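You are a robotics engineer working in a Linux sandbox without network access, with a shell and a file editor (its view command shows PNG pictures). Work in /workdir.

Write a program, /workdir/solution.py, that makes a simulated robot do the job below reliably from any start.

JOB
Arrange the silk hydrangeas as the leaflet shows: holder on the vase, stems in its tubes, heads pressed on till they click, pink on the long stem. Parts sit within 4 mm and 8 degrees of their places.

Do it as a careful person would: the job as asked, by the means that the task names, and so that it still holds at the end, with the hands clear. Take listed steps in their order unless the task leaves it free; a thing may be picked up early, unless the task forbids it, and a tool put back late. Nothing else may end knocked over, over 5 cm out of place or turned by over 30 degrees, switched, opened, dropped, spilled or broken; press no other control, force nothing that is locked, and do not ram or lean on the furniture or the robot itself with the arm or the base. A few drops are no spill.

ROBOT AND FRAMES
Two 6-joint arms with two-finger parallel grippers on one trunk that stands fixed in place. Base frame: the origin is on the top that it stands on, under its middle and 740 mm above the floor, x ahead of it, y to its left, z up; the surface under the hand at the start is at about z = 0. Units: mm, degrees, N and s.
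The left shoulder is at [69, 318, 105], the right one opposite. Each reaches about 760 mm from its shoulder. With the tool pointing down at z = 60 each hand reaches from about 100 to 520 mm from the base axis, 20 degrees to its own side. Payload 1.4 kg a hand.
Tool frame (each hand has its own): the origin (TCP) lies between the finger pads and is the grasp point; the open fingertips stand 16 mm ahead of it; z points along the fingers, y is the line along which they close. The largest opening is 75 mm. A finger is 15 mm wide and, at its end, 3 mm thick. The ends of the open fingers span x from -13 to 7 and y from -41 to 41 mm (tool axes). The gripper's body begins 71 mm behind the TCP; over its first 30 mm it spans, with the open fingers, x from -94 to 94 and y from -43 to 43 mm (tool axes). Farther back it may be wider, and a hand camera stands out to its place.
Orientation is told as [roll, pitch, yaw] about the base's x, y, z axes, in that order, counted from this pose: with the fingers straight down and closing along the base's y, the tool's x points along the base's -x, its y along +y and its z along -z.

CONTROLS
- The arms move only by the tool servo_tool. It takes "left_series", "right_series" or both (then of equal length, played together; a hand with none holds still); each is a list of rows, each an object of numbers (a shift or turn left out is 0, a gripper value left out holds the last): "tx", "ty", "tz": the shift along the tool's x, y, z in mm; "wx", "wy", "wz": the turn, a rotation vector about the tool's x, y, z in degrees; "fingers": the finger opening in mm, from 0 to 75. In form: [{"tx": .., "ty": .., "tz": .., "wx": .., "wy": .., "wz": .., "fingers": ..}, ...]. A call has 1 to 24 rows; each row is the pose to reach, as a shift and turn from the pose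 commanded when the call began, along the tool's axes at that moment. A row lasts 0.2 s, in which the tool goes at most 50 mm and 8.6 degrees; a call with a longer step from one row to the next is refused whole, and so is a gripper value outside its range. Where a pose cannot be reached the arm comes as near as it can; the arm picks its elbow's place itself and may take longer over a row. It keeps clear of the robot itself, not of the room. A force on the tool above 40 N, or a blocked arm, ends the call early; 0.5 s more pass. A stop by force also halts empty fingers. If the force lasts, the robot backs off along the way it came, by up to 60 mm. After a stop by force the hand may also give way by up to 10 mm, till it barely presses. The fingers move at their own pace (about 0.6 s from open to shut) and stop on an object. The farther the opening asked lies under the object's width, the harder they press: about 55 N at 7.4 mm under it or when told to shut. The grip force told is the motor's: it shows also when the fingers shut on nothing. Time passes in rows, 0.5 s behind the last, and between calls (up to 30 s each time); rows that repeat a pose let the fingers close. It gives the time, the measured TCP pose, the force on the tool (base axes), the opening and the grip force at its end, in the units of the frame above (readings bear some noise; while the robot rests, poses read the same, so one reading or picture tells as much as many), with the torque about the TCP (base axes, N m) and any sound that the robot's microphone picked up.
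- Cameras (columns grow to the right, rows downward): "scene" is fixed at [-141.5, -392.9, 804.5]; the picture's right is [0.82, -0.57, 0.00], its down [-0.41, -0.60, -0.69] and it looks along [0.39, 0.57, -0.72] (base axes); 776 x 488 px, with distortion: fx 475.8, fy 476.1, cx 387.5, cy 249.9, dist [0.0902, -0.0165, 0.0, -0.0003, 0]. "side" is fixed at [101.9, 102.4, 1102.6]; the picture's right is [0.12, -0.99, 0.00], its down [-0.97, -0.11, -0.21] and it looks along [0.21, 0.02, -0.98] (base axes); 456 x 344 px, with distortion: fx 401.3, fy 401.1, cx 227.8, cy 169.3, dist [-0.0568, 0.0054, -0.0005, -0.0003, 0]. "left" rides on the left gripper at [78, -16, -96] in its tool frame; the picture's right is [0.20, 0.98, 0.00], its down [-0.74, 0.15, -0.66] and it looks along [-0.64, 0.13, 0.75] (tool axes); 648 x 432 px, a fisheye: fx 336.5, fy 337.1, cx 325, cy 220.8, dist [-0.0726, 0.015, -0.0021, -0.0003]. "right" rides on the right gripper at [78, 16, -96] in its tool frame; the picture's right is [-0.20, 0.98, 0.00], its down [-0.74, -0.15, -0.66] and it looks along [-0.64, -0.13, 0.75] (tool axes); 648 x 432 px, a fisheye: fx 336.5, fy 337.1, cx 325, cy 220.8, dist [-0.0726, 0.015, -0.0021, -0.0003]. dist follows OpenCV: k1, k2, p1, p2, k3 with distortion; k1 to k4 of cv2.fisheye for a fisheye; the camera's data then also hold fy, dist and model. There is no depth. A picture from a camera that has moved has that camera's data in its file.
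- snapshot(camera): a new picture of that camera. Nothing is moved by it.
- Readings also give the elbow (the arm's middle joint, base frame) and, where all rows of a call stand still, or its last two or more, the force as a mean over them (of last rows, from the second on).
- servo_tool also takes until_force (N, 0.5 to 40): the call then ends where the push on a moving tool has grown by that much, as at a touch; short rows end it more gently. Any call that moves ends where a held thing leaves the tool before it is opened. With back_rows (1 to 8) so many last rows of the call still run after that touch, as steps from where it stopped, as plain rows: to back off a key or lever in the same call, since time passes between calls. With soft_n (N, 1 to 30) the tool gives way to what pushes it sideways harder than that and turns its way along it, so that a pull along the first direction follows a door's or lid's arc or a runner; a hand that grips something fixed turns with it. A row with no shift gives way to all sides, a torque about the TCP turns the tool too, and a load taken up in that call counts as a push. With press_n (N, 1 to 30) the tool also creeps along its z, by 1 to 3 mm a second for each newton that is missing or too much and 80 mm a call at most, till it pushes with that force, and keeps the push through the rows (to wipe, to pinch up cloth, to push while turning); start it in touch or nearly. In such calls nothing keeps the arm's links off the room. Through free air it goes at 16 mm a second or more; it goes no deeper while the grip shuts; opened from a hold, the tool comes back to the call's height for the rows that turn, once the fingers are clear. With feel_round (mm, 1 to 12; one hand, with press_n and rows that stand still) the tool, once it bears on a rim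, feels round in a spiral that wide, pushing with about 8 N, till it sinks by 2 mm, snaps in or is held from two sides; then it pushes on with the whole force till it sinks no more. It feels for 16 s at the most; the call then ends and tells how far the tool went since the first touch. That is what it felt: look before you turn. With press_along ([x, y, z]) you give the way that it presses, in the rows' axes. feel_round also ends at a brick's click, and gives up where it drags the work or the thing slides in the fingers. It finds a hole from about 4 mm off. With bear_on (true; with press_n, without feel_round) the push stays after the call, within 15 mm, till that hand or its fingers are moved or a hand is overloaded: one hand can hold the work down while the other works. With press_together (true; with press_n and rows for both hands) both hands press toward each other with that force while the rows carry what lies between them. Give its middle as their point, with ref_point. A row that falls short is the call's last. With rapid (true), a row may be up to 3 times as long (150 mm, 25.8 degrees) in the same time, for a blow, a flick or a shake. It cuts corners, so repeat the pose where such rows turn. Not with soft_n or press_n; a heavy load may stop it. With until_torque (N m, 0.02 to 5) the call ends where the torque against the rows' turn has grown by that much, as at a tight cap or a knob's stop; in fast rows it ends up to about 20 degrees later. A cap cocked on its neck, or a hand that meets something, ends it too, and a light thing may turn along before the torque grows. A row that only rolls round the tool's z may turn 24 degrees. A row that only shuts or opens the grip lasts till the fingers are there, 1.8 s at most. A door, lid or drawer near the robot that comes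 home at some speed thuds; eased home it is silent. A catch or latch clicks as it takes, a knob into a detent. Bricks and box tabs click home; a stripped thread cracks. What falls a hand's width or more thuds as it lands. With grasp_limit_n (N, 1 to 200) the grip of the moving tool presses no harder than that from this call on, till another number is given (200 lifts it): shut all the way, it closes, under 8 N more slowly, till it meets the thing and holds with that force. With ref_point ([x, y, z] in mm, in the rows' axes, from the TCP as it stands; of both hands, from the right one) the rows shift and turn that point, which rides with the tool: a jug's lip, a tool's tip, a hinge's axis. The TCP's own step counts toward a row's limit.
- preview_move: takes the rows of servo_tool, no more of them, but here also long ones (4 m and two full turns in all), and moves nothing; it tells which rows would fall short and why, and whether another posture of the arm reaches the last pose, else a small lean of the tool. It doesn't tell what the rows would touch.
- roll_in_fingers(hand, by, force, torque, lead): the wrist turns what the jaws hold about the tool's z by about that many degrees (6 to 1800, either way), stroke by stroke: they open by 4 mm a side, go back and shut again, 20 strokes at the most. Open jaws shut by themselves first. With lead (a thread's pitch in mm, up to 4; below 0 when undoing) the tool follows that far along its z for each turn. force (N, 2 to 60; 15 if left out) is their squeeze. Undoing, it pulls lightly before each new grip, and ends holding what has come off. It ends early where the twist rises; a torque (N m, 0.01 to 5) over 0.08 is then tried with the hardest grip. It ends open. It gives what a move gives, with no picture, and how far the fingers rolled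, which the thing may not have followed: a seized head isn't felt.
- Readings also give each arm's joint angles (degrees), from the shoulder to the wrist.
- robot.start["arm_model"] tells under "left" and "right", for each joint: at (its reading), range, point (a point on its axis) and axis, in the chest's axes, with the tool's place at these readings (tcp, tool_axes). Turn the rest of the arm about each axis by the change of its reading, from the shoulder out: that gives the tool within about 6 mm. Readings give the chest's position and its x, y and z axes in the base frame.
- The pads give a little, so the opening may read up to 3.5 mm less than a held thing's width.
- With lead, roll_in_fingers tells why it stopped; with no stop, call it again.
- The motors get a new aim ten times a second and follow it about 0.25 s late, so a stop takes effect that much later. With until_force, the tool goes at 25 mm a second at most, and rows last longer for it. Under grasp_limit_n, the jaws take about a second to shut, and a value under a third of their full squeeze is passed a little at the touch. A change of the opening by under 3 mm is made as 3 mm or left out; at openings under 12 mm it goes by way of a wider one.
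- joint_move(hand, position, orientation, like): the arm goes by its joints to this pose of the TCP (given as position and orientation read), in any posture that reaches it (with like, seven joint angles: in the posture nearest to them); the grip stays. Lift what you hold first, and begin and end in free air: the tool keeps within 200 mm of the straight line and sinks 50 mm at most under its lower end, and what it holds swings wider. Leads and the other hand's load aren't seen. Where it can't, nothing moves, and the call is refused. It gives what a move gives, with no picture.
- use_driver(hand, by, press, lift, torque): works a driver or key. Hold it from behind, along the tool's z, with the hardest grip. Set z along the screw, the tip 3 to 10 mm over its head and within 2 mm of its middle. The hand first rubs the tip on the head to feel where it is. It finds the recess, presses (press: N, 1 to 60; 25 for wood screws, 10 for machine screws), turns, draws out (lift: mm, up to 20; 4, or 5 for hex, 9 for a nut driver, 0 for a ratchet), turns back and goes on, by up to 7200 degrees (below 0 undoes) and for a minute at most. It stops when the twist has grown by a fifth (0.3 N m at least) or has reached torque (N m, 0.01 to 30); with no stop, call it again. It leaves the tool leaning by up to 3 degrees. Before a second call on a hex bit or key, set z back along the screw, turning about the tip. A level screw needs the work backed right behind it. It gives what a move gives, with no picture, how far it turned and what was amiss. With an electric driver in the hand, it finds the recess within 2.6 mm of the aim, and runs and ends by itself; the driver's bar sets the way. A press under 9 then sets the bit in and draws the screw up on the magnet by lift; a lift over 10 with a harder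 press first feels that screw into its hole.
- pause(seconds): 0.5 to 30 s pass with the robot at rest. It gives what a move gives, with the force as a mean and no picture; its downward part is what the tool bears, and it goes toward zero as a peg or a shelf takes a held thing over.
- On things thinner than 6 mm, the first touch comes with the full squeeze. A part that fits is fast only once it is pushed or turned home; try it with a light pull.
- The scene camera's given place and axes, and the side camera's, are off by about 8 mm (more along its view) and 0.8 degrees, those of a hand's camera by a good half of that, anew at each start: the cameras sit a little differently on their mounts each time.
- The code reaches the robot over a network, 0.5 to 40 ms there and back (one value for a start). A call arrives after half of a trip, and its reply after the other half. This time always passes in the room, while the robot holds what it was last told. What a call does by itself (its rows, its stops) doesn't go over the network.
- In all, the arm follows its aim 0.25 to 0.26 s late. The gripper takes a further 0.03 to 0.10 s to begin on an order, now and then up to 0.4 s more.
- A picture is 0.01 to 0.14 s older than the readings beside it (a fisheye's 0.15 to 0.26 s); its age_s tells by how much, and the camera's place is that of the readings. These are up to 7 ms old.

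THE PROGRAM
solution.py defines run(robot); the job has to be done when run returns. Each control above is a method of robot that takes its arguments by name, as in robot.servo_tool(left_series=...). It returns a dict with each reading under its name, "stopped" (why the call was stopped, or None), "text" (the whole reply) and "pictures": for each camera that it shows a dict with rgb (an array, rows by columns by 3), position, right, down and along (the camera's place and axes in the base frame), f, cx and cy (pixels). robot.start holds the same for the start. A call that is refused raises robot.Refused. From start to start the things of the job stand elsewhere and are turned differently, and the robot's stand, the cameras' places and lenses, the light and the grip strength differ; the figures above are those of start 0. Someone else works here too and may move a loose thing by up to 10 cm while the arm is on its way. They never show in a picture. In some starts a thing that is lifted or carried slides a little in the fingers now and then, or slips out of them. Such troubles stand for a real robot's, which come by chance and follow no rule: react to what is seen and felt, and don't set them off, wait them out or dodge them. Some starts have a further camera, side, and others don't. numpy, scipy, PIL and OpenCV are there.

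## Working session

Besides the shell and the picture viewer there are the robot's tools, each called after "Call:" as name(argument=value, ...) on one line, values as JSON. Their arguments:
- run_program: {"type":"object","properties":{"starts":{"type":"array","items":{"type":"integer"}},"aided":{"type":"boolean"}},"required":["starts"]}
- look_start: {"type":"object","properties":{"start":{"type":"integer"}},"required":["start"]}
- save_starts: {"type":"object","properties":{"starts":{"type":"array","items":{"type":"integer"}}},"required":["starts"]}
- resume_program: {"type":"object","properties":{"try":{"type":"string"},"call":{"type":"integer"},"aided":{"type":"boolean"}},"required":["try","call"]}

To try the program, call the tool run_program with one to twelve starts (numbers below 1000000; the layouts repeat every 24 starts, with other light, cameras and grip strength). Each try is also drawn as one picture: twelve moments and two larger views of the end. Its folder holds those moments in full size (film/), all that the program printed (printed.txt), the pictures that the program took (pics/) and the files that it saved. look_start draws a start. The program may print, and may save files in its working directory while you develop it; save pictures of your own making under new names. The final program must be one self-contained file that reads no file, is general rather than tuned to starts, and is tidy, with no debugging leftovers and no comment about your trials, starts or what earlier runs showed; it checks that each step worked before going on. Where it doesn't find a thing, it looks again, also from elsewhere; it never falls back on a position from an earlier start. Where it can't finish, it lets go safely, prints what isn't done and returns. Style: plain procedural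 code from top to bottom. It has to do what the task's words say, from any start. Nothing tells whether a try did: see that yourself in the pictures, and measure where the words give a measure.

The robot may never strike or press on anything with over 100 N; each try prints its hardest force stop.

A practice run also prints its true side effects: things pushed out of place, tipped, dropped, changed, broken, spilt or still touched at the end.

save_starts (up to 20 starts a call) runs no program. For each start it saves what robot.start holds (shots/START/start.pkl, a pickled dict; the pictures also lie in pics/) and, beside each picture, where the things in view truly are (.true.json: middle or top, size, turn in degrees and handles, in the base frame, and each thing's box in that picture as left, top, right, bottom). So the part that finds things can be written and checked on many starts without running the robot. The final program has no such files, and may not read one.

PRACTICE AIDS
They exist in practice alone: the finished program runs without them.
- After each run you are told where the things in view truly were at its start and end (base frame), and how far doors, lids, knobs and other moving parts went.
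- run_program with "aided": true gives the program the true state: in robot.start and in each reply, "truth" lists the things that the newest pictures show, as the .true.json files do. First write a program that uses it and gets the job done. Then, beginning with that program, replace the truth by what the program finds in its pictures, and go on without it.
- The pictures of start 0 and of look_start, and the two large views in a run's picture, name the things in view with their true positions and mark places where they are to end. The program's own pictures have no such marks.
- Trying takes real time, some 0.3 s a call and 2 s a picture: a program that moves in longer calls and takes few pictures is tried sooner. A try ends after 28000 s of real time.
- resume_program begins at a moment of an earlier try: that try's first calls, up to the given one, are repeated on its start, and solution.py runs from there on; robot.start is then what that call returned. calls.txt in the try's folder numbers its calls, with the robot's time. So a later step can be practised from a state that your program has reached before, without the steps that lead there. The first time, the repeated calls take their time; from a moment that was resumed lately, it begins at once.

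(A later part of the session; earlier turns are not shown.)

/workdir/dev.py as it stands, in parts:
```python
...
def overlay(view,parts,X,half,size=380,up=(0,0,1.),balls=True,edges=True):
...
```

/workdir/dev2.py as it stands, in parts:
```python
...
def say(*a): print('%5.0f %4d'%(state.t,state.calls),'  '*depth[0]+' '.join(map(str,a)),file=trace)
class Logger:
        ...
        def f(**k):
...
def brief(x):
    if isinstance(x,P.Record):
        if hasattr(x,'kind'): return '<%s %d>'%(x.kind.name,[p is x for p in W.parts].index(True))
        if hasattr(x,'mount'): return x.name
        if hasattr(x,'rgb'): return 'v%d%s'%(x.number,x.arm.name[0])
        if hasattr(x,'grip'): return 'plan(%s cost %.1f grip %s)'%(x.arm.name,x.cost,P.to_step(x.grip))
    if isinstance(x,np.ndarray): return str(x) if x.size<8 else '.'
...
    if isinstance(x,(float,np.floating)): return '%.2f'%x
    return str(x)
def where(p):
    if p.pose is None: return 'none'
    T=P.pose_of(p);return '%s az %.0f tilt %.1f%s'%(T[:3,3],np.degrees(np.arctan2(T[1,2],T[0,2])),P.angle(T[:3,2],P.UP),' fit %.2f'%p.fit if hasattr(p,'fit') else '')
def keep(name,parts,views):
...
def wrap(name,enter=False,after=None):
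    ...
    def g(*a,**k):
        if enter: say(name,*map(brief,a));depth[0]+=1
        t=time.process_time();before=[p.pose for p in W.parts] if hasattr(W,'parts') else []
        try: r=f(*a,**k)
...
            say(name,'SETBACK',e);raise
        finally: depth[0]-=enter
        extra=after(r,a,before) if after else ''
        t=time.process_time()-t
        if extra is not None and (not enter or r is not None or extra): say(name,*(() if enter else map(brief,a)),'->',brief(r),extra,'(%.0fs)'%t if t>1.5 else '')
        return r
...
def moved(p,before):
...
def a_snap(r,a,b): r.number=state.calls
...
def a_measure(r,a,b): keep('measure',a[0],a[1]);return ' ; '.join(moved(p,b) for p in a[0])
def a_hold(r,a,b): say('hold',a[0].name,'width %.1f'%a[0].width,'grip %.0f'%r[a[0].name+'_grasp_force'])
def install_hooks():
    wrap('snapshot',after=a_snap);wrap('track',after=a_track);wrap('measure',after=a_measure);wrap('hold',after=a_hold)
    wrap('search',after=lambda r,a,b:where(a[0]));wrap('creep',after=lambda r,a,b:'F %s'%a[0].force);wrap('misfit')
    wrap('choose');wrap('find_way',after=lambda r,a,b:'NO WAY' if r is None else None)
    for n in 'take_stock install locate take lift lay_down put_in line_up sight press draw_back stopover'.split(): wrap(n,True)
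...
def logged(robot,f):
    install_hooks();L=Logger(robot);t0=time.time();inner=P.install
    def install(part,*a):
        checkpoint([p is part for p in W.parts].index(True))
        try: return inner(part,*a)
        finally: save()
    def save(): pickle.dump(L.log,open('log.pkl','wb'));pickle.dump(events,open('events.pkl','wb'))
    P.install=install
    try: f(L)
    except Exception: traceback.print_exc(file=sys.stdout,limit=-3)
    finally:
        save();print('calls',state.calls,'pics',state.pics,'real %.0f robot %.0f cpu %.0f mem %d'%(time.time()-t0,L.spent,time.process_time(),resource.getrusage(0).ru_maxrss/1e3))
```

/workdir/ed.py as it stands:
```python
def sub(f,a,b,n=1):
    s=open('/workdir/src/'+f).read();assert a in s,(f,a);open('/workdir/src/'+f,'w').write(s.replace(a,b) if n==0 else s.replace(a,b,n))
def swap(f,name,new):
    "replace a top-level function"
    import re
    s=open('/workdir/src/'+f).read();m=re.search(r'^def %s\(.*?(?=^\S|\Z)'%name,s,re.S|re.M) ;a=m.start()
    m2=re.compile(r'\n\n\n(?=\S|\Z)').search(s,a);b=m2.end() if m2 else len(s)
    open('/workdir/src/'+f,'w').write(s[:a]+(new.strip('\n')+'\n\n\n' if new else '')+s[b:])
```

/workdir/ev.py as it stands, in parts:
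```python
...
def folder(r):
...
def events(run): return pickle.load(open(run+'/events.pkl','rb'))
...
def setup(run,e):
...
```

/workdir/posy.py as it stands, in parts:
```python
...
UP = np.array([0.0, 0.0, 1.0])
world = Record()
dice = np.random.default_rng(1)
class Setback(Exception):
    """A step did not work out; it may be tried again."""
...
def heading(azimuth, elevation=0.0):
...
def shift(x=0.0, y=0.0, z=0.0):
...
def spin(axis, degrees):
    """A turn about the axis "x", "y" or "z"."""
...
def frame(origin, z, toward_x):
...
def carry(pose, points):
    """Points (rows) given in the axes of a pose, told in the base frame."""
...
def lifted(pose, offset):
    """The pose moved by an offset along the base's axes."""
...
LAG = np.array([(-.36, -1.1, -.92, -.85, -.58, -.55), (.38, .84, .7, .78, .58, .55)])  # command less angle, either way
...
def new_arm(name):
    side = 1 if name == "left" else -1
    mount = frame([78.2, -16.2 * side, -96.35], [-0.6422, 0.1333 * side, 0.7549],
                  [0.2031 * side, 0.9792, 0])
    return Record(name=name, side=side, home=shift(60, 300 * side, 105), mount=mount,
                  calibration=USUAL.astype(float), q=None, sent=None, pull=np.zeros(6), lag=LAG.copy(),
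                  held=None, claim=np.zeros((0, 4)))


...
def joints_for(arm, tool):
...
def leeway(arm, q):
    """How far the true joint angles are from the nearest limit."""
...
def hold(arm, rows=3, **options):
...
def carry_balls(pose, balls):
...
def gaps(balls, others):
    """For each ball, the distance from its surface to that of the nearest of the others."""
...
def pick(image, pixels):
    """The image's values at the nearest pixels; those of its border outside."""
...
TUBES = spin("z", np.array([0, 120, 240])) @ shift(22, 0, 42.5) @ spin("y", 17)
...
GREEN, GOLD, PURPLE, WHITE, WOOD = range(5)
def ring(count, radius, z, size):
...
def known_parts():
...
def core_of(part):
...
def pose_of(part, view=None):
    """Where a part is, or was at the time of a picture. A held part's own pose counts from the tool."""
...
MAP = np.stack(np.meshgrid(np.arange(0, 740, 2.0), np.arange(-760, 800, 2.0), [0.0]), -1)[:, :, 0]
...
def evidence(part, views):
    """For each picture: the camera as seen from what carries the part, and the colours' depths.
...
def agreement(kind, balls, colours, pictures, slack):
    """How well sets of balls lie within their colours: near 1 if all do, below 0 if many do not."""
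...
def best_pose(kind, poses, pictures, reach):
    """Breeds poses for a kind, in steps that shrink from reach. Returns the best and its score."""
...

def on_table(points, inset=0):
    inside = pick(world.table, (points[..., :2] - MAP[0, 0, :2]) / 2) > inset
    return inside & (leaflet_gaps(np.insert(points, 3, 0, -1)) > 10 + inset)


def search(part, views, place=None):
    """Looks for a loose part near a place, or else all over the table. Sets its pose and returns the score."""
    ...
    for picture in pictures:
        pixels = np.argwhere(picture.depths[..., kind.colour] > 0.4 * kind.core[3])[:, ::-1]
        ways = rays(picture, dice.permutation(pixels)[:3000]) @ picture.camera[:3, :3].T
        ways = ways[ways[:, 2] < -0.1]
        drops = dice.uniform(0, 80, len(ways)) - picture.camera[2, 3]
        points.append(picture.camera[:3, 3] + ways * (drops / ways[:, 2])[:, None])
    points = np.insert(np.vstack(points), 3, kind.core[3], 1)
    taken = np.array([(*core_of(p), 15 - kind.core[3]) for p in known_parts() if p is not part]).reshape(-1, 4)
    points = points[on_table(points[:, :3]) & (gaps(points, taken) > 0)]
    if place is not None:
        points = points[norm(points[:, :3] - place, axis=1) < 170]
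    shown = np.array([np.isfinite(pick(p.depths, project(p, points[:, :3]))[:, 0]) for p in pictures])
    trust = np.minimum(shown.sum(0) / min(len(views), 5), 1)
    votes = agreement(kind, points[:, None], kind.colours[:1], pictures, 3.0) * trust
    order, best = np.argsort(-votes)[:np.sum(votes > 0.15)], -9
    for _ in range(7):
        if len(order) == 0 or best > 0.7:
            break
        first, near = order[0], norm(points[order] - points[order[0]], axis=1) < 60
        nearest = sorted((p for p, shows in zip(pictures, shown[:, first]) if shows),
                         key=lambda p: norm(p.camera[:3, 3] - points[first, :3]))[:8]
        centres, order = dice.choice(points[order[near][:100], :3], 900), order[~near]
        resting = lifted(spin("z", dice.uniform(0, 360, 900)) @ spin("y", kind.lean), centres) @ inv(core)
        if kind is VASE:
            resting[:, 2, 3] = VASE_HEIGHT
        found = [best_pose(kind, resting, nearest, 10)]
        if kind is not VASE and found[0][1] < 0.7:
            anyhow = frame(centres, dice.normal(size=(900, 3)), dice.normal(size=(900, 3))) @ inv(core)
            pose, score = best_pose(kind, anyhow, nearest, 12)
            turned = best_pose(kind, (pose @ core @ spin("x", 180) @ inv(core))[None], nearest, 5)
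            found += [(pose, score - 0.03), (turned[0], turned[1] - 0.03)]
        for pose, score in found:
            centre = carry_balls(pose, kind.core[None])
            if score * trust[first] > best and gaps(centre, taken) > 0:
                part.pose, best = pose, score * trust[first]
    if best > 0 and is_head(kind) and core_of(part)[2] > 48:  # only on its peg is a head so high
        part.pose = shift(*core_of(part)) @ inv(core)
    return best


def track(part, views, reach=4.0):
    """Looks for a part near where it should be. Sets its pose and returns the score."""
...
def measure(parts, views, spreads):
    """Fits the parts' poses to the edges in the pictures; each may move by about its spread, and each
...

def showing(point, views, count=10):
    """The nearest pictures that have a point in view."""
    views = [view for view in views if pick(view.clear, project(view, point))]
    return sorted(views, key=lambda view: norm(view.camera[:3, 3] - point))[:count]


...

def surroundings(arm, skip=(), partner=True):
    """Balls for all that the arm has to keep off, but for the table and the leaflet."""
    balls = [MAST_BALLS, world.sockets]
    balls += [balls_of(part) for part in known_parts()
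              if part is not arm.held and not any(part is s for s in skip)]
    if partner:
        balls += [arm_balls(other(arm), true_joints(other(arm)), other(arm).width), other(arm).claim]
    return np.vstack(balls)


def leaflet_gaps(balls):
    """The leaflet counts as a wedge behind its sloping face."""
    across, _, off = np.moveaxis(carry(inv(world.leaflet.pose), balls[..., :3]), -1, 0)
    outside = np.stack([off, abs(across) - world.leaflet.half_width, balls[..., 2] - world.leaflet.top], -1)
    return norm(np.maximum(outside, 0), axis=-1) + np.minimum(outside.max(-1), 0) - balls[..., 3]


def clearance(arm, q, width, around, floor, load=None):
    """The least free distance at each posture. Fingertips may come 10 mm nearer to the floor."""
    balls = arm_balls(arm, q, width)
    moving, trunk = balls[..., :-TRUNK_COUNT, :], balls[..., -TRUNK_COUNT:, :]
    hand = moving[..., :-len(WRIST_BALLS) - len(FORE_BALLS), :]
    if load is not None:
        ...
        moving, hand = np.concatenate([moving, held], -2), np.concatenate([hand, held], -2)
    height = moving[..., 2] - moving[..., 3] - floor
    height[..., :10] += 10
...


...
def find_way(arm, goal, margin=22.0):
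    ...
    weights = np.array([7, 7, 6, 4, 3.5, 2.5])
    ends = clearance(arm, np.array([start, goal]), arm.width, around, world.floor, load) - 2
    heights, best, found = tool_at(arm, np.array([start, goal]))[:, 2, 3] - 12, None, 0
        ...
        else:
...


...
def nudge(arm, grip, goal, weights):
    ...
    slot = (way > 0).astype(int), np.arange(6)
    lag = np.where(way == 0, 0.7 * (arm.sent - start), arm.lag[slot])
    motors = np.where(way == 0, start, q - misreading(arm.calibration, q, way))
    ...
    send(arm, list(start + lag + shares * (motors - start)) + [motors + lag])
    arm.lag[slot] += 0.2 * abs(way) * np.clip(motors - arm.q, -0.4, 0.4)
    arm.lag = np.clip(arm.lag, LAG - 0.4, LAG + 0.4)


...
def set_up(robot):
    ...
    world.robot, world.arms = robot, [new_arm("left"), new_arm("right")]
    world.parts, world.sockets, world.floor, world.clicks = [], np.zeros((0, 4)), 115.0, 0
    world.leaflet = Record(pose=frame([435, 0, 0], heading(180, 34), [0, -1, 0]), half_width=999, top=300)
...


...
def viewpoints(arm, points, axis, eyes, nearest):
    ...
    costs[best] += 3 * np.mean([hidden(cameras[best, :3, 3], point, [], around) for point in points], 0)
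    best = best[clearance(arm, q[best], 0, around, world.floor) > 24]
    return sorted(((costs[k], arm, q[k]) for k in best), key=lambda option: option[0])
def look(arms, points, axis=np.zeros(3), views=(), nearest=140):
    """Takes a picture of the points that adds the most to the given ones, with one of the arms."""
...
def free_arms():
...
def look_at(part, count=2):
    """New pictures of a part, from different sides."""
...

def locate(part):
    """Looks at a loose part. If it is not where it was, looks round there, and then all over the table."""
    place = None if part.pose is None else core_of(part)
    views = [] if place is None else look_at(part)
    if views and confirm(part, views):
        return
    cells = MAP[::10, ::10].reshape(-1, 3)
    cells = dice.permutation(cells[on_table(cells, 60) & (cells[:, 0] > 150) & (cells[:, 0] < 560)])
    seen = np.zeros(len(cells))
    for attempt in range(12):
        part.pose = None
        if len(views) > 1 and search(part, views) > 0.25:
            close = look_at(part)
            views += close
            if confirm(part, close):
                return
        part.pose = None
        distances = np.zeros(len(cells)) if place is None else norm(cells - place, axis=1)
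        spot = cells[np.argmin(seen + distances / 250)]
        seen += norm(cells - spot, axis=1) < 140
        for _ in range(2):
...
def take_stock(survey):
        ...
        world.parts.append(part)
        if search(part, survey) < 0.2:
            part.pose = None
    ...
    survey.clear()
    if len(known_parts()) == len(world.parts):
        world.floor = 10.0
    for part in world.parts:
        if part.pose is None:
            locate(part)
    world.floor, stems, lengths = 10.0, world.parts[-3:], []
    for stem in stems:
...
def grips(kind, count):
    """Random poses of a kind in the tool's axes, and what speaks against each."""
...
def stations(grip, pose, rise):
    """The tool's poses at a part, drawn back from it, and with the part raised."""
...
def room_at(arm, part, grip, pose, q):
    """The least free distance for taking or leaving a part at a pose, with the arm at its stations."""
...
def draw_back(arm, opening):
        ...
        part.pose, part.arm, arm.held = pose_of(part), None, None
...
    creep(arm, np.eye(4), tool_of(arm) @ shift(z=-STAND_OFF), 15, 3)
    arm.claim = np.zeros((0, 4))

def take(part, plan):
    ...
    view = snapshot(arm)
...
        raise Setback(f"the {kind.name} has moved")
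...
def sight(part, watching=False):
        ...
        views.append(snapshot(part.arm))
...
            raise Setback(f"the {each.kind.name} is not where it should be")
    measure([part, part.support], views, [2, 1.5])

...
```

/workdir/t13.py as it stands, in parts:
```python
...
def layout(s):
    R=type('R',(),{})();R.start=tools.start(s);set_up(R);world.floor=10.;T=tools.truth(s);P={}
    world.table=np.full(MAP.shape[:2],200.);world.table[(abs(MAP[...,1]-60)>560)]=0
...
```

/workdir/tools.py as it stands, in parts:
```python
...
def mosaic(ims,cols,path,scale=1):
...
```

View /workdir/tmp/a.png

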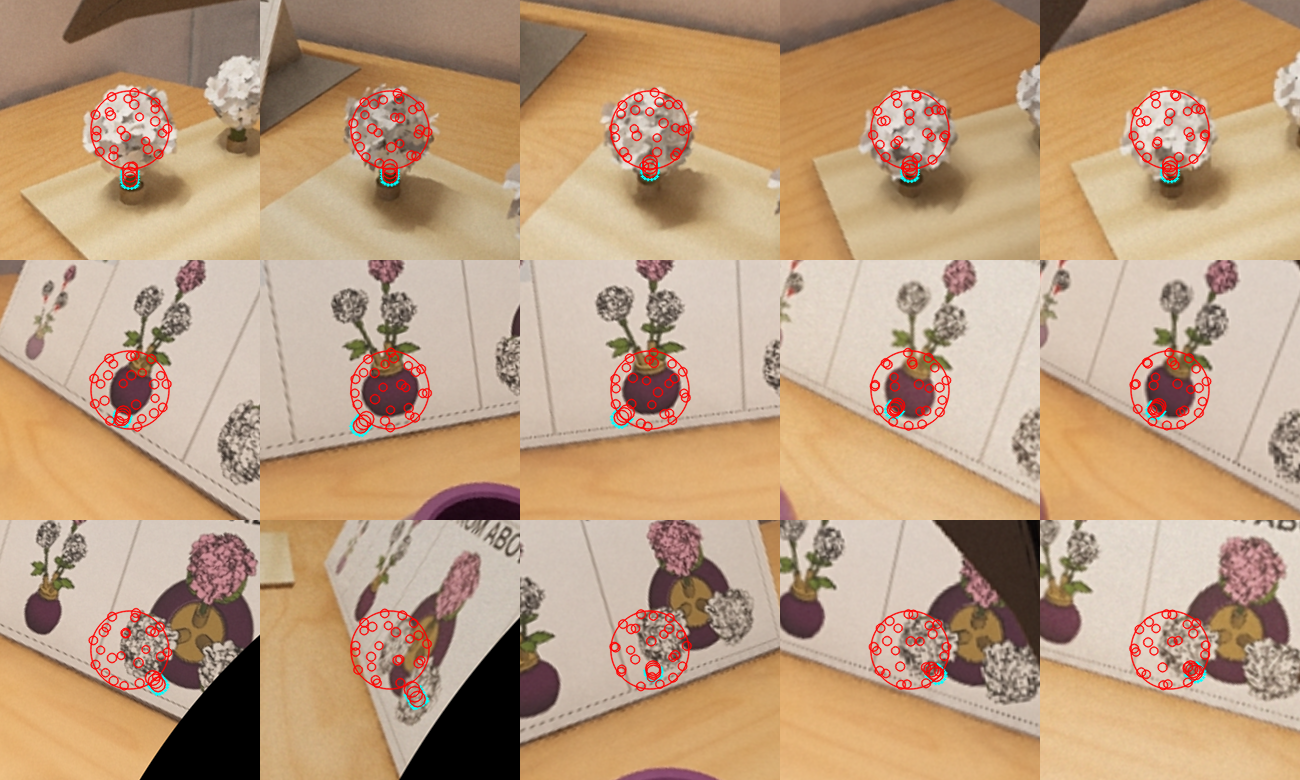

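```bash
cd /workdir && python - <<'E'
from ed import *
sub('46_find.py',"""def on_table(points, inset=0):
    inside = pick(world.table, (points[..., :2] - MAP[0, 0, :2]) / 2) > inset
    return inside & (leaflet_gaps(np.insert(points, 3, 0, -1)) > 10 + inset)
""","""def on_table(points, inset=0):
    inside = pick(world.table, (points[..., :2] - MAP[0, 0, :2]) / 2) > inset
    return inside & (leaflet_gaps(np.insert(points, 3, inset, -1)) > 8)
""")
sub('46_find.py',"points = points[on_table(points[:, :3]) & (gaps(points, taken) > 0)]","points = points[on_table(points[:, :3], kind.core[3]) & (gaps(points, taken) > 0)]")
sub('46_find.py',"if score * trust[first] > best and gaps(centre, taken) > 0:","if score * trust[first] > best and gaps(centre, taken) > 0 and on_table(centre[:, :3], kind.core[3]):")
sub('46_find.py',"        resting = lifted(spin(\"z\", dice.uniform(0, 360, 900)) @ spin(\"y\", kind.lean), centres) @ inv(core)\n",
"        anchors = inv(core @ shift(z=(kind.colour == GREEN) * dice.uniform(-40, 70, 900)))  # anywhere along a stem\n        resting = lifted(spin(\"z\", dice.uniform(0, 360, 900)) @ spin(\"y\", kind.lean), centres) @ anchors\n")
sub('46_find.py',"dice.normal(size=(900, 3))) @ inv(core)","dice.normal(size=(900, 3))) @ anchors")
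swap('46_find.py','track','')
s=open('src/46_find.py').read()
s=s.replace("def showing(",'''def likeness(part, pictures):
    return agreement(part.kind, carry_balls(part.pose, part.kind.balls), part.kind.colours, pictures, 2.0)


def confirm(part, views, reach=5.0):
    """Whether the pictures show the part about where it is thought to be; if so, it is measured.

    Its outline is fitted both from there and from where its colours lie, and the better fit counts.
    """
    before, pictures, options = part.pose, evidence(part, views), []
    for part.pose in [before, best_pose(part.kind, before[None], pictures, reach)[0]]:
        measure([part], views, [2])
        score = likeness(part, pictures)
        options.append((part.fit + 0.5 * score, score, part.pose))
    _, score, pose = max(options, key=lambda option: option[0])
    part.pose, part.views = pose if score > 0.25 else before, views
    return score > 0.25


def showing(''')
open('src/46_find.py','w').write(s)
swap('65_look.py','confirm','')
swap('65_look.py','locate','''
def locate(part):
    """Looks at a loose part. If it is not where it was, looks round there, and then all over the table."""
    place = None if part.pose is None else core_of(part)
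    views = [] if place is None else look_at(part)
    if views and confirm(part, views):
        return
    cells = MAP[::10, ::10].reshape(-1, 3)
    cells = dice.permutation(cells[on_table(cells, 60) & (cells[:, 0] > 150) & (cells[:, 0] < 560)])
    distances, seen = np.zeros(len(cells)) if place is None else norm(cells - place, axis=1), 0
    for attempt in range(10):
        part.pose, spot = None, cells[np.argmin(seen + distances / 250)]
        seen += norm(cells - spot, axis=1) < 140
        for _ in range(2):
            views.append(look(free_arms(), spot + ring(6, 80, 20, 0)[:, :3], views=views[-1:], nearest=250))
        if search(part, views[-8:], place if attempt < 3 else None) > 0.25 and confirm(part, look_at(part)):
            return
    part.pose = None
    raise Setback(f"the {part.kind.name} is not to be seen")
''')
# floor follows from what is known
sub('50_path.py',"def leaflet_gaps(",'''def floor():
    """The height that the hands keep above; it is greater while a part's place is unknown."""
    return FLOOR if len(known_parts()) == 8 else 105.0


def leaflet_gaps(''')
sub('50_path.py',"def surroundings(","FLOOR = 10.0  # just over the boards that the parts come on\n\n\ndef surroundings(")
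sub('50_path.py',"world.floor","floor()",0);sub('65_look.py',"around, world.floor)","around, floor())")
sub('50_path.py',"around, floor, load=None):","around, lowest, load=None):");sub('50_path.py',"moving[..., 3] - floor","moving[..., 3] - lowest")
sub('70_plan.py',"world.floor","FLOOR",0)
sub('60_survey.py',"world.sockets, world.floor, world.clicks = [], np.zeros((0, 4)), 115.0, 0","world.sockets, world.clicks = [], np.zeros((0, 4)), 0")
sub('50_path.py',"else 105.0","else 112.0")
sub('65_look.py',"""    if len(known_parts()) == len(world.parts):
        world.floor = 10.0
""","")
sub('65_look.py',"world.floor, stems, lengths = 10.0, world.parts[-3:], []","stems, lengths = world.parts[-3:], []")
sub('65_look.py',"search(part, survey) < 0.2","search(part, survey) < 0.28")
# load compensation
sub('20_arm.py',"lag=LAG.copy(),\n                  held=None,","lag=LAG.copy(),\n                  droop=np.zeros(6), held=None,")
sub('50_path.py',"lag = np.where(way == 0, 0.7 * (arm.sent - start), arm.lag[slot])","lag = arm.droop + np.where(way == 0, 0.7 * (arm.sent - start - arm.droop), arm.lag[slot])")
sub('50_path.py',"""    arm.lag[slot] += 0.2 * abs(way) * np.clip(motors - arm.q, -0.4, 0.4)
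    arm.lag = np.clip(arm.lag, LAG - 0.4, LAG + 0.4)
""","""    short = abs(way) * (motors - arm.q)
    arm.lag[slot] = np.clip(arm.lag[slot] + 0.2 * short.clip(-0.3, 0.3), LAG[slot] - 0.4, LAG[slot] + 0.4)
    arm.droop = np.clip(arm.droop + 0.7 * (short - short.clip(-0.25, 0.25)), -1.5, 1.5)
""")
sub('80_handle.py',"    hold(arm, 2, fingers=opening)\n    creep","    hold(arm, 2, fingers=opening)\n    arm.droop = np.zeros(6)\n    creep")
sub('80_handle.py',"if track(part, [view], 0) < 0.1 or not confirm(part, part.views + [view], 0):","if likeness(part, evidence(part, [view])) < 0.1 or not confirm(part, part.views + [view], 1):")
sub('80_handle.py',"""    part.views = views
    for each in (part.support, part):
        if track(each, views, 1.5 if watching else 4) < 0.2:
""","""    for each in (part, part.support):
        if not confirm(each, views, 1.5 if watching else 4):
""")
sub('80_handle.py',"[part, part.support], views, [2, 1.5]","[part, part.support], views, [1.5, 1.5]")
s=open('dev2.py').read()
s=s.replace("def a_track(r,a,b): keep('track',[a[0]],a[1]);return moved(a[0],b)","def a_confirm(r,a,b): keep('confirm',[a[0]],a[1]);return ' '.join(notes)+' => '+moved(a[0],b)+(notes.clear() or '')\nnotes=[]\ndef a_like(r,a,b): notes.append('(fit %.2f like %.2f)'%(getattr(a[0],'fit',0),r))")
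s=s.replace("def a_measure(r,a,b): keep(","def a_measure(r,a,b):\n    if len(a[0])<2: return None\n    keep(")
s=s.replace("wrap('track',after=a_track)","wrap('confirm',after=a_confirm);wrap('likeness',after=a_like)")
s=s.replace("    if isinstance(x,(list,tuple)): return '['+' '.join(map(brief,x[:6]))+']'","    if isinstance(x,(list,tuple)): return '['+' '.join(map(brief,x))+']' if len(x)<6 else '[..]'")
s=s.replace("' fit %.2f'%p.fit if hasattr(p,'fit') else '')","'')").replace("' ; '.join(moved(p,b) for p in a[0])","' ; '.join(moved(p,b)+' fit %.2f'%p.fit for p in a[0])")
s=s.replace("say(name,*(() if enter else map(brief,a)),'->',brief(r),","say(name,*(() if enter else [brief(x) for x in a if brief(x)!='.']),'' if r is None else '-> '+brief(r),")
s=s.replace("def a_hold(r,a,b): say(","def a_hold(r,a,b):\n    if a[0].width>1 or depth[0]>1: say(")
open('dev2.py','w').write(s)
E
python build.py; python t17.py '009_start7' '011_start0'; grep -n "floor" posy.py | cut -c1-140
```

```text
s/009_start7 0.84/13  0.50/ 4  0.70/ 8  0.64/12  0.60/12  0.82/ 5  0.78/35  0.73/11  12s
s/011_start0 0.83/12  0.61/10  0.65/11  0.78/11  0.78/ 9  0.84/ 9  0.84/20  0.82/35  11s
888:def floor():
901:    """The least free distance at each posture. Fingertips may come 10 mm nearer to the floor."""
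922:    ends = clearance(arm, np.array([start, goal]), arm.width, around, floor(), load) - 2
938:                        or np.any(clearance(arm, way, arm.width, around, floor(), load)
1092:    best = best[clearance(arm, q[best], 0, around, floor()) > 24]
1231:    floor = np.minimum((balls[..., 2] - balls[..., 3]).min(-1), FLOOR)[..., None] + 8
1233:    room = clearance(arm, q, kind.opening, around, floor[..., None]).min(1)
```

```bash
cd /workdir && sed -i 's/world.floor=10.;//' t13.py && cat > t20.py <<'E'
import sys;sys.argv=sys.argv[:1]
from t13 import *
for s in (7,8,9,11):
    P=layout(s);H=P['holder'][0];H.pose=frame(P['vase'][0].pose[:3,3],UP,heading(0))
    for p in P['long stem']+P['short stem']:
        if p.pose[2,2]>.3: continue
        b=carry_balls(p.pose,p.kind.balls);print(s,p.kind.name,'foot',p.pose[:3,3].round(),'z',p.pose[:3,2].round(2),'x',p.pose[:3,0].round(2),'low',(b[:,2]-b[:,3]).min().round(1))
        for arm in world.arms:
            g,c=grips(p.kind,20000);q=joints_for(arm,stations(g,np.broadcast_to(p.pose,g.shape),52));ok=leeway(arm,q).min(1)>3
            k=np.flatnonzero(ok)[:1500]
            if len(k)==0: print('  ',arm.name,'unreachable');continue
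            room=room_at(arm,p,g[k],np.broadcast_to(p.pose,g[k].shape),q[k]);k=k[room>1.8];print('  ',arm.name,'reach',ok.sum(),'room',len(k),'of',len(room),end=' ')
            for t in range(3):
                if len(k)==0: break
                goal=np.broadcast_to(H.pose@TUBES[t]@shift(z=-30),g[k].shape);q2=joints_for(arm,stations(g[k],goal,52));o=leeway(arm,q2).min(1)>3
                print('tube',t,o.sum(),(room_at(arm,p,g[k][o],goal[o],q2[o])>1.8).sum() if o.any() else 0,end=' | ')
            print()
E
python t20.py > tmp/o1 2>&1 &
sleep 1
```

```text
(no output)
```

Call:
run_program(starts=[0,1,2,4], aided=true)

```text
start 0: the program ran to its end; ended at 720 s after 316 calls; force stops 0; side effects: none; picture: runs/012_start0/film.png
truly, at the start (base frame, mm): posy vase middle [410.0, 173.0, 40.0], turned -176.0 degrees; stem holder middle [199.0, -215.0, 31.0], turned -128.0 degrees; long flower stem middle [356.0, 425.0, 38.0], turned -86.0 degrees; short flower stem middle [238.0, 459.0, 25.0], turned -97.0 degrees; short flower stem middle [234.0, 376.0, 20.0], turned -145.0 degrees; hydrangea head middle [281.0, -180.0, 56.0], turned -74.0 degrees; hydrangea head middle [361.0, -27.0, 56.0], turned -74.0 degrees; hydrangea head middle [396.0, -147.0, 56.0], turned -74.0 degrees; parts board middle [335.0, 507.0, 17.0], turned -74.0 degrees; parts board middle [320.0, -101.0, 15.0], turned -74.0 degrees
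truly, at the end (base frame, mm): posy vase middle [410.0, 173.0, 40.0], turned -176.0 degrees; stem holder middle [410.0, 174.0, 97.0], turned -94.0 degrees; long flower stem middle [356.0, 425.0, 38.0], turned -86.0 degrees; short flower stem middle [238.0, 459.0, 25.0], turned -97.0 degrees; short flower stem middle [196.0, 310.0, 19.0], turned -130.0 degrees; hydrangea head middle [281.0, -180.0, 56.0], turned -74.0 degrees; hydrangea head middle [361.0, -27.0, 56.0], turned -74.0 degrees; hydrangea head middle [396.0, -147.0, 56.0], turned -74.0 degrees; parts board middle [320.0, -101.0, 15.0], turned -74.0 degrees; leaflet middle [628.0, 200.0, 133.0], turned -89.0 degrees; parts board middle [335.0, 507.0, 17.0], turned -74.0 degrees
truly, parts that move: hall door lever turns from 0 (shut) to 40 (open) degrees: -0 at the start, -0 to -0 on the way, -0 at the end
the vase is not where it should be
the holder is not to be seen
the holder is not to be seen
Traceback (most recent call last):
  File "/workdir/dev2.py", line 82, in install
    try: return inner(part,*a)
                ~~~~~^^^^^^^^^
  File "/workdir/dev2.py", line 42, in g
    try: r=f(*a,**k)
           ~^^^^^^^^
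  File "/workdir/posy.py", line 1410, in install
    raise Setback(f"the {part.kind.name} is not in its place")
posy.Setback: the holder is not in its place
calls 316 pics 114 real 1100 robot 973 cpu 85 mem 560

start 1: the program ran to its end; ended at 415 s after 183 calls; force stops 0; side effects: posy holder is still touched; picture: runs/012_start1/film.png
truly, at the start (base frame, mm): posy vase middle [403.0, -61.0, 40.0], turned 131.0 degrees; stem holder middle [253.0, -298.0, 35.0], turned -168.0 degrees; long flower stem middle [552.0, 337.0, 31.0], turned 45.0 degrees; short flower stem middle [280.0, 257.0, 27.0], turned -171.0 degrees; short flower stem middle [169.0, 211.0, 19.0], turned 110.0 degrees; hydrangea head middle [282.0, -396.0, 56.0], turned -100.0 degrees; hydrangea head middle [423.0, -294.0, 56.0], turned -100.0 degrees; hydrangea head middle [401.0, -417.0, 56.0], turned -100.0 degrees; parts board middle [345.0, 265.0, 17.0], turned -90.0 degrees; parts board middle [353.0, -343.0, 15.0], turned -100.0 degrees; leaflet middle [626.0, -28.0, 133.0], turned -92.0 degrees
truly, at the end (base frame, mm): posy vase middle [403.0, -61.0, 40.0], turned 131.0 degrees; stem holder middle [402.0, -62.0, 109.0], turned -91.0 degrees; long flower stem middle [552.0, 337.0, 31.0], turned 45.0 degrees; short flower stem middle [280.0, 257.0, 27.0], turned -171.0 degrees; short flower stem middle [169.0, 211.0, 19.0], turned 110.0 degrees; hydrangea head middle [282.0, -396.0, 56.0], turned -100.0 degrees; hydrangea head middle [423.0, -294.0, 56.0], turned -100.0 degrees; hydrangea head middle [401.0, -417.0, 56.0], turned -100.0 degrees; leaflet middle [626.0, -28.0, 133.0], turned -92.0 degrees; parts board middle [345.0, 265.0, 17.0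], turned -90.0 degrees; parts board middle [353.0, -343.0, 15.0], turned -100.0 degrees
the holder has moved
the holder is not where it should be
the holder is not where it should be
Traceback (most recent call last):
  File "/workdir/dev2.py", line 82, in install
    try: return inner(part,*a)
                ~~~~~^^^^^^^^^
  File "/workdir/dev2.py", line 42, in g
    try: r=f(*a,**k)
           ~^^^^^^^^
  File "/workdir/posy.py", line 1410, in install
    raise Setback(f"the {part.kind.name} is not in its place")
posy.Setback: the holder is not in its place
calls 183 pics 64 real 756 robot 639 cpu 73 mem 528

start 2: the program ran to its end; ended at 424 s after 196 calls; force stops 0; side effects: posy holder is still touched; picture: runs/012_start2/film.png
truly, at the start (base frame, mm): posy vase middle [331.0, 190.0, 40.0], turned -24.0 degrees; stem holder middle [254.0, -95.0, 35.0], turned -123.0 degrees; long flower stem middle [404.0, 512.0, 38.0], turned 132.0 degrees; short flower stem middle [272.0, 557.0, 21.0], turned -97.0 degrees; short flower stem middle [205.0, 359.0, 20.0], turned 151.0 degrees; hydrangea head middle [304.0, -191.0, 56.0], turned -83.0 degrees; hydrangea head middle [407.0, -52.0, 56.0], turned -83.0 degrees; hydrangea head middle [423.0, -176.0, 56.0], turned -83.0 degrees; parts board middle [354.0, 416.0, 17.0], turned -89.0 degrees; parts board middle [355.0, -119.0, 15.0], turned -83.0 degrees; leaflet middle [623.0, 199.0, 133.0], turned -88.0 degrees
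truly, at the end (base frame, mm): posy vase middle [331.0, 190.0, 40.0], turned -24.0 degrees; stem holder middle [331.0, 190.0, 107.0], turned -91.0 degrees; long flower stem middle [404.0, 512.0, 38.0], turned 132.0 degrees; short flower stem middle [272.0, 557.0, 21.0], turned -97.0 degrees; short flower stem middle [205.0, 359.0, 20.0], turned 151.0 degrees; hydrangea head middle [304.0, -191.0, 56.0], turned -83.0 degrees; hydrangea head middle [407.0, -52.0, 56.0], turned -83.0 degrees; hydrangea head middle [423.0, -176.0, 56.0], turned -83.0 degrees; parts board middle [354.0, 416.0, 17.0], turned -89.0 degrees; leaflet middle [623.0, 199.0, 133.0], turned -88.0 degrees; parts board middle [355.0, -119.0, 15.0], turned -83.0 degrees
truly, parts that move: hall door lever turns from 0 (shut) to 40 (open) degrees: -0 at the start, -0 to -0 on the way, -0 at the end
the holder has moved
the holder is not where it should be
the holder is not where it should be
Traceback (most recent call last):
  File "/workdir/dev2.py", line 82, in install
    try: return inner(part,*a)
                ~~~~~^^^^^^^^^
  File "/workdir/dev2.py", line 42, in g
    try: r=f(*a,**k)
           ~^^^^^^^^
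  File "/workdir/posy.py", line 1410, in install
    raise Setback(f"the {part.kind.name} is not in its place")
posy.Setback: the holder is not in its place
calls 196 pics 68 real 756 robot 650 cpu 65 mem 529

start 4: the program ran to its end; ended at 396 s after 167 calls; force stops 0; side effects: posy holder is still touched; picture: runs/012_start4/film.png
truly, at the start (base frame, mm): posy vase middle [346.0, -70.0, 40.0], turned 59.0 degrees; stem holder middle [197.0, -418.0, 31.0], turned -152.0 degrees; long flower stem middle [405.0, 257.0, 38.0], turned -104.0 degrees; short flower stem middle [158.0, 343.0, 19.0], turned -141.0 degrees; short flower stem middle [272.0, 172.0, 27.0], turned 131.0 degrees; hydrangea head middle [283.0, -378.0, 56.0], turned -87.0 degrees; hydrangea head middle [396.0, -247.0, 56.0], turned -87.0 degrees; hydrangea head middle [403.0, -372.0, 56.0], turned -87.0 degrees; parts board middle [339.0, -310.0, 15.0], turned -87.0 degrees; parts board middle [326.0, 234.0, 17.0], turned -62.0 degrees; leaflet middle [623.0, -37.0, 133.0], turned -92.0 degrees
truly, at the end (base frame, mm): posy vase middle [346.0, -70.0, 40.0], turned 59.0 degrees; stem holder middle [346.0, -76.0, 128.0], turned 28.0 degrees; long flower stem middle [405.0, 257.0, 38.0], turned -104.0 degrees; short flower stem middle [158.0, 343.0, 19.0], turned -141.0 degrees; short flower stem middle [272.0, 172.0, 27.0], turned 131.0 degrees; hydrangea head middle [283.0, -378.0, 56.0], turned -87.0 degrees; hydrangea head middle [396.0, -247.0, 56.0], turned -87.0 degrees; hydrangea head middle [403.0, -372.0, 56.0], turned -87.0 degrees; leaflet middle [623.0, -37.0, 133.0], turned -92.0 degrees; parts board middle [339.0, -310.0, 15.0], turned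 -87.0 degrees; parts board middle [326.0, 234.0, 17.0], turned -62.0 degrees
the holder has moved
the holder is not where it should be
the holder is not where it should be
Traceback (most recent call last):
  File "/workdir/dev2.py", line 82, in install
    try: return inner(part,*a)
                ~~~~~^^^^^^^^^
  File "/workdir/dev2.py", line 42, in g
    try: r=f(*a,**k)
           ~^^^^^^^^
  File "/workdir/posy.py", line 1410, in install
    raise Setback(f"the {part.kind.name} is not in its place")
posy.Setback: the holder is not in its place
calls 167 pics 58 real 712 robot 600 cpu 68 mem 529
```

```bash
cd /workdir && cat tmp/o1; sed -i 's/    except Exception: traceback/    except P.Setback as e: print("GAVE UP",e)\n    except Exception: traceback/' dev2.py; cat > tr.sh <<'E'
#!/bin/bash
# tr.sh RUN:START FROMCALL TOCALL
d=$(python -c "
import glob;n,s='$1'.split(':');print([f for f in glob.glob('/workdir/runs/%03d_*'%int(n)) if f.split('start')[1].split('_')[0]==s][0])")
awk -v a=${2:-0} -v b=${3:-99999} '$2>=a && $2<=b' $d/trace.txt | cut -c7- | sed -E 's/ +/ /g; s/\[ /[/g; s/ \]/]/g; s/(short|long) stem/stem/g; s/ head / /g' | grep -v -E "(line_up|put_in|install|take|sight) SETBACK" | cut -c1-${4:-230}
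E
chmod +x tr.sh; ./tr.sh 12:0 100 175; echo; ./tr.sh 12:1 105
```

```text
7 long stem foot [182. 672.  62.] z [ 0.76 -0.46 -0.45] x [ 0.39 -0.23  0.89] low 0.0
   left reach 1648 room 216 of 1500 tube 0 0 0 | tube 1 0 0 | tube 2 0 0 | 
   right unreachable
8 short stem foot [236. 511.   5.] z [-0.99  0.12  0.02] x [ 0.02 -0.    1.  ] low 1.7
   left reach 3222 room 4 of 1500 tube 0 0 0 | tube 1 0 0 | tube 2 0 0 | 
   right unreachable
8 short stem foot [255. 616.   4.] z [-0.99  0.1   0.  ] x [ 0. -0.  1.] low 1.5
   left reach 3271 room 0 of 1500 
   right unreachable
9 long stem foot [412. 550.   3.] z [0.07 1.   0.02] x [-0.   -0.02  1.  ] low 0.0
   left reach 627 room 0 of 627 
   right unreachable
11 short stem foot [262. 339.   3.] z [ 0.73 -0.68  0.02] x [-0.01  0.01  1.  ] low 0.0
   left reach 1153 room 3 of 1153 tube 0 0 0 | tube 1 0 0 | tube 2 0 0 | 
   right reach 3255 room 0 of 1500 
 102 confirm <stem 6> [v99l v102l] -> True (fit 0.59 like 0.81) (fit 0.59 like 0.81) => [337.5 492. 10.2] az -85 tilt 49.7 moved [-0.3 -0.2 -2. -0.3 0.2 0.8] 
 104 locate <stem 7>
 108 confirm <stem 7> [v106l v108l] -> True (fit 0.81 like 0.81) (fit 0.81 like 0.81) => [234.6 509.5 14.] az -104 tilt 51.1 moved [-0.4 -0.9 0.4 -0.5 -0.5 -1.8] 
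 110 locate <vase 0>
 114 confirm <vase 0> [v112r v114l] -> True (fit 0.55 like 0.69) (fit 0.55 like 0.69) => [398.6 174.6 79.1] az 46 tilt 2.1 moved [-0.4 -0.7 -0.9 -0.2 0.7 0.] 
 114 checkpoint 1
 114 install <holder 1> <vase 0> .
 114 locate <holder 1>
 120 confirm <holder 1> [v117l v120r] -> False (fit 0.69 like 0.18) (fit 0.40 like 0.41) => [191.8 -213.1 16.6] az -174 tilt 10.2 moved [0. 0. 0. -0. -0. -0.] 
 124 search <holder 1> [v117l v120r v122r v124l] [190.4 -213.2 24.4] -> 0.55 [190.8 -214.4 14.7] az -162 tilt 9.2 
 129 confirm <holder 1> [v126l v129l] -> True (fit 0.46 like 0.25) (fit 0.64 like 0.48) => [191.6 -213.3 18.1] az -164 tilt 10.4 moved [1.3 -1.3 3.2 -1.2 -0.1 -8.2] 
 129 choose <holder 1> -> plan(left cost 1.5 grip [6.9 2.5 41.4 165.9 -26.1 -61.9]) 
 129 take <holder 1> plan(left cost 1.5 grip [6.9 2.5 41.4 165.9 -26.1 -61.9])
 133 hold left width 30.0 grip 0
 134 confirm <holder 1> [v126l v129l v134l] 1 -> True (fit 0.64 like 0.47) (fit 0.65 like 0.54) (fit 0.66 like 0.54) => [191.4 -213.2 18.1] az -162 tilt 10.2 moved [0.1 0.2 0. 0.3 -0.2 -0.1] 
 146 creep left -> [0.1 -0.1 -1. 0.7 -2.1 -0.4] F [-1.7 5.9 -2.] 
 147 hold left width 12.9 grip 36
 147 lift <holder 1>
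 156 creep left 6 2 -> [0.5 -0.3 -0.9 0.4 2.1 -0.4] F [1. -2.5 -4.] 
 157 confirm <holder 1> [v157l] 1.50 -> False (fit 0.67 like -0.03) (fit 0.29 like 0.19) => [186.6 -214.4 48.3] az -173 tilt 9.1 moved [-0. 0. 0. 0. 0. 0.] 
 157 choose <holder 1> None 2.00 -> plan(left cost 0.9 grip [9.2 2.1 41.5 163.9 -26. -64.7]) 
 157 put_in <holder 1> plan(left cost 0.9 grip [9.2 2.1 41.5 163.9 -26. -64.7])
 159 line_up <holder 1> .
 159 sight <holder 1> False
 166 confirm <holder 1> [v162r v165r v166l] 4 -> True (fit 0.65 like 0.26) (fit 0.65 like 0.27) => [401.7 176.6 103.6] az 24 tilt 5.0 moved [-0.8 -0.7 0.6 2.7 0.5 3.6] 
 166 confirm <vase 0> [v162r v165r v166l] 4 -> True (fit 0.63 like 0.51) (fit 0.56 like 0.56) => [397.8 174.8 80.7] az 33 tilt 0.8 moved [-0.3 0.8 1.6 0. -1.3 -0.] 
 166 measure [<holder 1> <vase 0>] [v162r v165r v166l] [1.50 1.50] [401.8 176.8 103.8] az 23 tilt 4.7 moved [0.1 -0.2 0.2 -0.3 -0.1 -0.2] fit 0.65 ; [398.2 175.3 80.7] az 20 tilt 0.6 moved [0.5 -0. 0. 0. -0.3 -0.] fit 0.56 
 166 choose <holder 1> None [0.] 1.00 -> plan(left cost 1.0 grip [8.4 3.2 41.3 164. -32.4 -63.8]) 
 173 creep left 10 0.70 -> [-0.8 -0.7 0.9 0.5 0.8 -1.8] F [-1.9 0.2 -0.8] 
 173 sight <holder 1> True

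 107 confirm <vase 0> [v105r v107r] -> True (fit 0.58 like 0.77) (fit 0.58 like 0.77) => [393.9 -56.2 79.9] az 13 tilt 1.0 moved [0.5 0.4 -0.1 -0.3 -0.4 -0.] 
 107 checkpoint 1
 107 install <holder 1> <vase 0> .
 107 locate <holder 1>
 112 confirm <holder 1> [v109r v112r] -> True (fit 0.72 like 0.48) (fit 0.72 like 0.48) => [247.5 -295.9 20.] az 5 tilt 1.1 moved [0.3 -1. 1.3 -2.2 -0.6 -0.8] 
 112 choose <holder 1> -> plan(left cost 1.7 grip [23.5 -8.5 34.1 137.5 -39.1 -48.1]) 
 112 take <holder 1> plan(left cost 1.7 grip [23.5 -8.5 34.1 137.5 -39.1 -48.1])
 116 hold left width 30.0 grip 0
 117 locate <holder 1>
 118 hold left width 0.0 grip 43
 122 confirm <holder 1> [v120l v122r] -> True (fit 0.72 like -0.04) (fit 0.73 like 0.57) (fit 0.38 like 0.60) => [247.3 -295.2 19.5] az -27 tilt 1.1 moved [0.5 -0.6 -0.6 -0.6 -0.1 -0.3] 
 122 choose <holder 1> -> plan(right cost 1.7 grip [27.3 4.4 31. -167.2 47.7 34.8]) 
 122 take <holder 1> plan(right cost 1.7 grip [27.3 4.4 31. -167.2 47.7 34.8])
 127 hold right width 30.0 grip 0
 128 confirm <holder 1> [v120l v122r v128r] 1 -> True (fit 0.38 like 0.52) (fit 0.75 like 0.64) (fit 0.74 like 0.63) => [247.5 -295.8 19.3] az 2 tilt 1.2 moved [-0.4 0.5 -0.1 0.6 0. -0.] 
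 135 creep right -> [0.4 0.3 -0.3 0.3 0.2 -0.2] F [0.1 0.4 2.7] 
 136 hold right width 12.9 grip 32
 136 lift <holder 1>
 143 creep right 6 2 -> [1.7 0.2 -2. -0. -0.1 -0.1] F [-1.1 0.5 -4.7] 
 144 confirm <holder 1> [v144r] 1.50 -> True (fit 0.73 like 0.57) (fit 0.36 like 0.59) => [246.8 -296.6 49.9] az 84 tilt 0.5 moved [-0.7 0.9 1.1 0.2 1.3 5.] 
 144 choose <holder 1> None 2.00 -> plan(right cost 1.0 grip [27.4 3.4 30.2 -166.5 55.4 33.4]) 
 144 put_in <holder 1> plan(right cost 1.0 grip [27.4 3.4 30.2 -166.5 55.4 33.4])
 146 line_up <holder 1> .
 146 sight <holder 1> False
 153 confirm <holder 1> [v149l v152l v153r] 4 -> True (fit 0.67 like 0.41) (fit 0.68 like 0.41) => [394.3 -61.6 112.3] az 76 tilt 0.7 moved [0.7 0.3 0.1 0.3 0.3 0.7] 
 153 confirm <vase 0> [v149l v152l v153r] 4 -> True (fit 0.60 like 0.44) (fit 0.60 like 0.48) => [393.1 -55.6 79.7] az -45 tilt 1.7 moved [-0.8 -0.6 -0.2 0.1 1.5 0.] 
 153 measure [<holder 1> <vase 0>] [v149l v152l v153r] [1.50 1.50] [394. -61.5 112.1] az 55 tilt 0.8 moved [0. -0.3 -0.2 -0.3 -0.1 0.] fit 0.70 ; [393.7 -56. 80.4] az -10 tilt 0.1 moved [0.4 0.5 0.7 0.8 -1.4 -0.] fit 0.61 
 153 choose <holder 1> None [0.] 1.00 -> plan(right cost 1.0 grip [27.9 2.9 30. -166.3 56.5 33.2]) 
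 156 creep right 10 0.70 -> [-0. -0.1 -0.1 -1.2 -0. 0.7] F [-3.3 -2. -0.2] 
 156 sight <holder 1> True
 161 confirm <holder 1> [v157l v160l v161r] 1.50 -> False (fit 0.68 like 0.12) (fit 0.69 like 0.13) => [393.4 -55.7 93.5] az -27 tilt 1.3 moved [0. 0. -0. -0. -0. 0.] 
 161 choose <holder 1> None 2.00 -> plan(right cost 1.0 grip [27.9 2.9 30. -166.3 56.5 33.2]) 
 161 put_in <holder 1> plan(right cost 1.0 grip [27.9 2.9 30. -166.3 56.5 33.2])
 164 line_up <holder 1> .
 164 sight <holder 1> False
 173 confirm <holder 1> [v167l v172l v173r] 4 -> True (fit 0.66 like 0.51) (fit 0.65 like 0.51) => [392.6 -58.1 105.7] az 13 tilt 1.0 moved [-0.2 0.3 0.1 0. -0. -0.] 
 173 confirm <vase 0> [v167l v172l v173r] 4 -> True (fit 0.65 like 0.52) (fit 0.65 like 0.52) => [394.1 -56.6 80.1] az -18 tilt 0.5 moved [0.7 0.3 -0.4 -0.4 0.2 -0.] 
 173 measure [<holder 1> <vase 0>] [v167l v172l v173r] [1.50 1.50] [392.8 -58.1 105.9] az 16 tilt 0.8 moved [-0.1 0.2 0.2 0.2 0.1 0.] fit 0.65 ; [394.1 -56.3 80.5] az 18 tilt 1.6 moved [-0.2 0. 0.5 -1.1 -0.4 -0.] fit 0.60 
 173 choose <holder 1> None [0.] 1.00 -> plan(right cost 1.1 grip [27.3 2.7 29.9 -166.2 56.5 32.9]) 
 179 creep right 10 0.70 -> [0.5 -0.5 -0.7 -0.3 -0.4 -0.3] F [1.9 0.4 1.6] 
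 179 sight <holder 1> True
 183 confirm <holder 1> [v180l v182l v183r] 1.50 -> False (fit 0.72 like 0.24) (fit 0.73 like 0.22) => [393.3 -56.6 92.8] az 19 tilt 2.1 moved [0. 0. -0. 0. -0. 0.] 
```

```bash
cd /workdir && cat > t15.py <<'E'
"masks: t15.py half RUN@call ..."
import ev,dev,tools,sys,cv2,numpy as np,posy as P
ims=[];half=float(sys.argv[1])
for spec in sys.argv[2:]:
    r,c=spec.split('@');run=ev.folder(r);ev.world(run)
    e=[e for e in ev.events(run) if e['call']>=int(c)][0];parts,V=ev.setup(run,e)
    for v in V[-3:]:
        X=P.carry(P.pose_of(parts[0],v),parts[0].kind.core[None,:3])[0]
        ims.append(dev.overlay(v,parts,X,half,230,balls=False))
        d=P.evidence(parts[0],[v])[0].depths[...,parts[0].kind.colour].astype(np.float32)
        m=np.where(np.isnan(d)[...,None],[0,0,160],(d>0)[...,None]*[255,255,255]).astype(np.uint8)
        v2=P.Record(**vars(v));v2.rgb=m;ims.append(dev.overlay(v2,parts,X,half,230,edges=False))
tools.mosaic(ims,6,'tmp/a.png')
E
python t15.py 55 12:0@120 12:0@157 12:0@166 12:1@161 12:1@183; ./tr.sh 12:0 173 215 | tail -n +3; ./tr.sh 12:4 130 | grep confirm
```

```text
 179 confirm <holder 1> [v174r v178r v179l] 1.50 -> True (fit 0.67 like 0.35) (fit 0.65 like 0.36) => [398. 175.8 93.9] az 27 tilt 1.5 moved [0.8 0.4 -0.2 0.2 -0.7 -0.] 
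 179 confirm <vase 0> [v174r v178r v179l] 1.50 -> True (fit 0.55 like 0.61) (fit 0.55 like 0.61) => [398.3 174.8 79.3] az 10 tilt 0.9 moved [-0.3 -0.3 -1.5 0.3 0.2 0.] 
 179 measure [<holder 1> <vase 0>] [v174r v178r v179l] [1.50 1.50] [398.1 175.7 93.9] az 27 tilt 1.2 moved [-0.1 -0. -0.1 -0.2 -0. 0.1] fit 0.63 ; [398.2 174.8 79.2] az 1 tilt 1.1 moved [-0.1 0. -0.1 0.2 -0. -0.] fit 0.56 
 179 choose <holder 1> None [0.] 1.00 -> plan(left cost 1.0 grip [8.9 2.5 41.1 163.7 -32.5 -64.8]) 
 179 line_up -> . (4s)
 187 creep left 3 0.90 -> [0.5 -0.8 -0.2 1. -0.3 -2.6] F [-0.4 0.6 -1.1] 
 188 draw_back left 30
 189 hold left width 29.6 grip 0
 194 creep left 15 3 -> [-0.2 -1.3 1.9 -1.2 0.6 -2.3] F [-1.4 -2.1 -3.3] 
 194 sight <holder 1>
 195 hold left width 0.0 grip 42
 199 confirm <holder 1> [v197l v199r] 4 -> True (fit 0.72 like 0.40) (fit 0.39 like 0.49) => [399. 175.3 80.2] az -34 tilt 1.2 moved [-0.4 -0.2 -2.7 -1.4 -0.4 1.2] 
 199 confirm <vase 0> [v197l v199r] 4 -> False (fit 0.67 like 0.09) (fit 0.67 like 0.11) => [398.2 174.8 79.2] az 1 tilt 1.1 moved [-0. -0. 0. -0. -0. -0.] 
 199 locate <holder 1>
 203 confirm <holder 1> [v201l v203l] -> False (fit 0.73 like 0.03) (fit 0.34 like 0.18) => [399. 175.3 80.2] az -34 tilt 1.2 moved [0. -0. 0. 0. -0. 0.] 
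 207 search <holder 1> [v201l v203l v205l v207l] [399.1 175.2 88.2] -> 0.10 [403.4 152.1 79.2] az 96 tilt 155.5 
 212 search <holder 1> [..] [399.1 175.2 88.2] -> 0.17 [398.1 158.4 82.8] az 94 tilt 154.6 
 148 confirm <holder 1> [v148r] 1.50 -> True (fit 0.72 like 0.29) (fit 0.39 like 0.41) => [199.6 -422.1 47.6] az 176 tilt 10.3 moved [-0.1 0.8 0.1 1.7 -0.2 -2.] 
 158 confirm <holder 1> [v154l v157l v158r] 4 -> False (fit 0.66 like 0.24) (fit 0.44 like 0.34) => [352.4 -79.2 111.2] az -41 tilt 1.8 moved [-0. 0. 0. 0. -0. 0.] 
 167 confirm <holder 1> [v163l v166l v167r] 4 -> False (fit 0.65 like 0.11) (fit 0.52 like 0.13) => [352.7 -78.1 111.9] az -44 tilt 1.8 moved [-0. 0. 0. 0. -0. 0.] 
```

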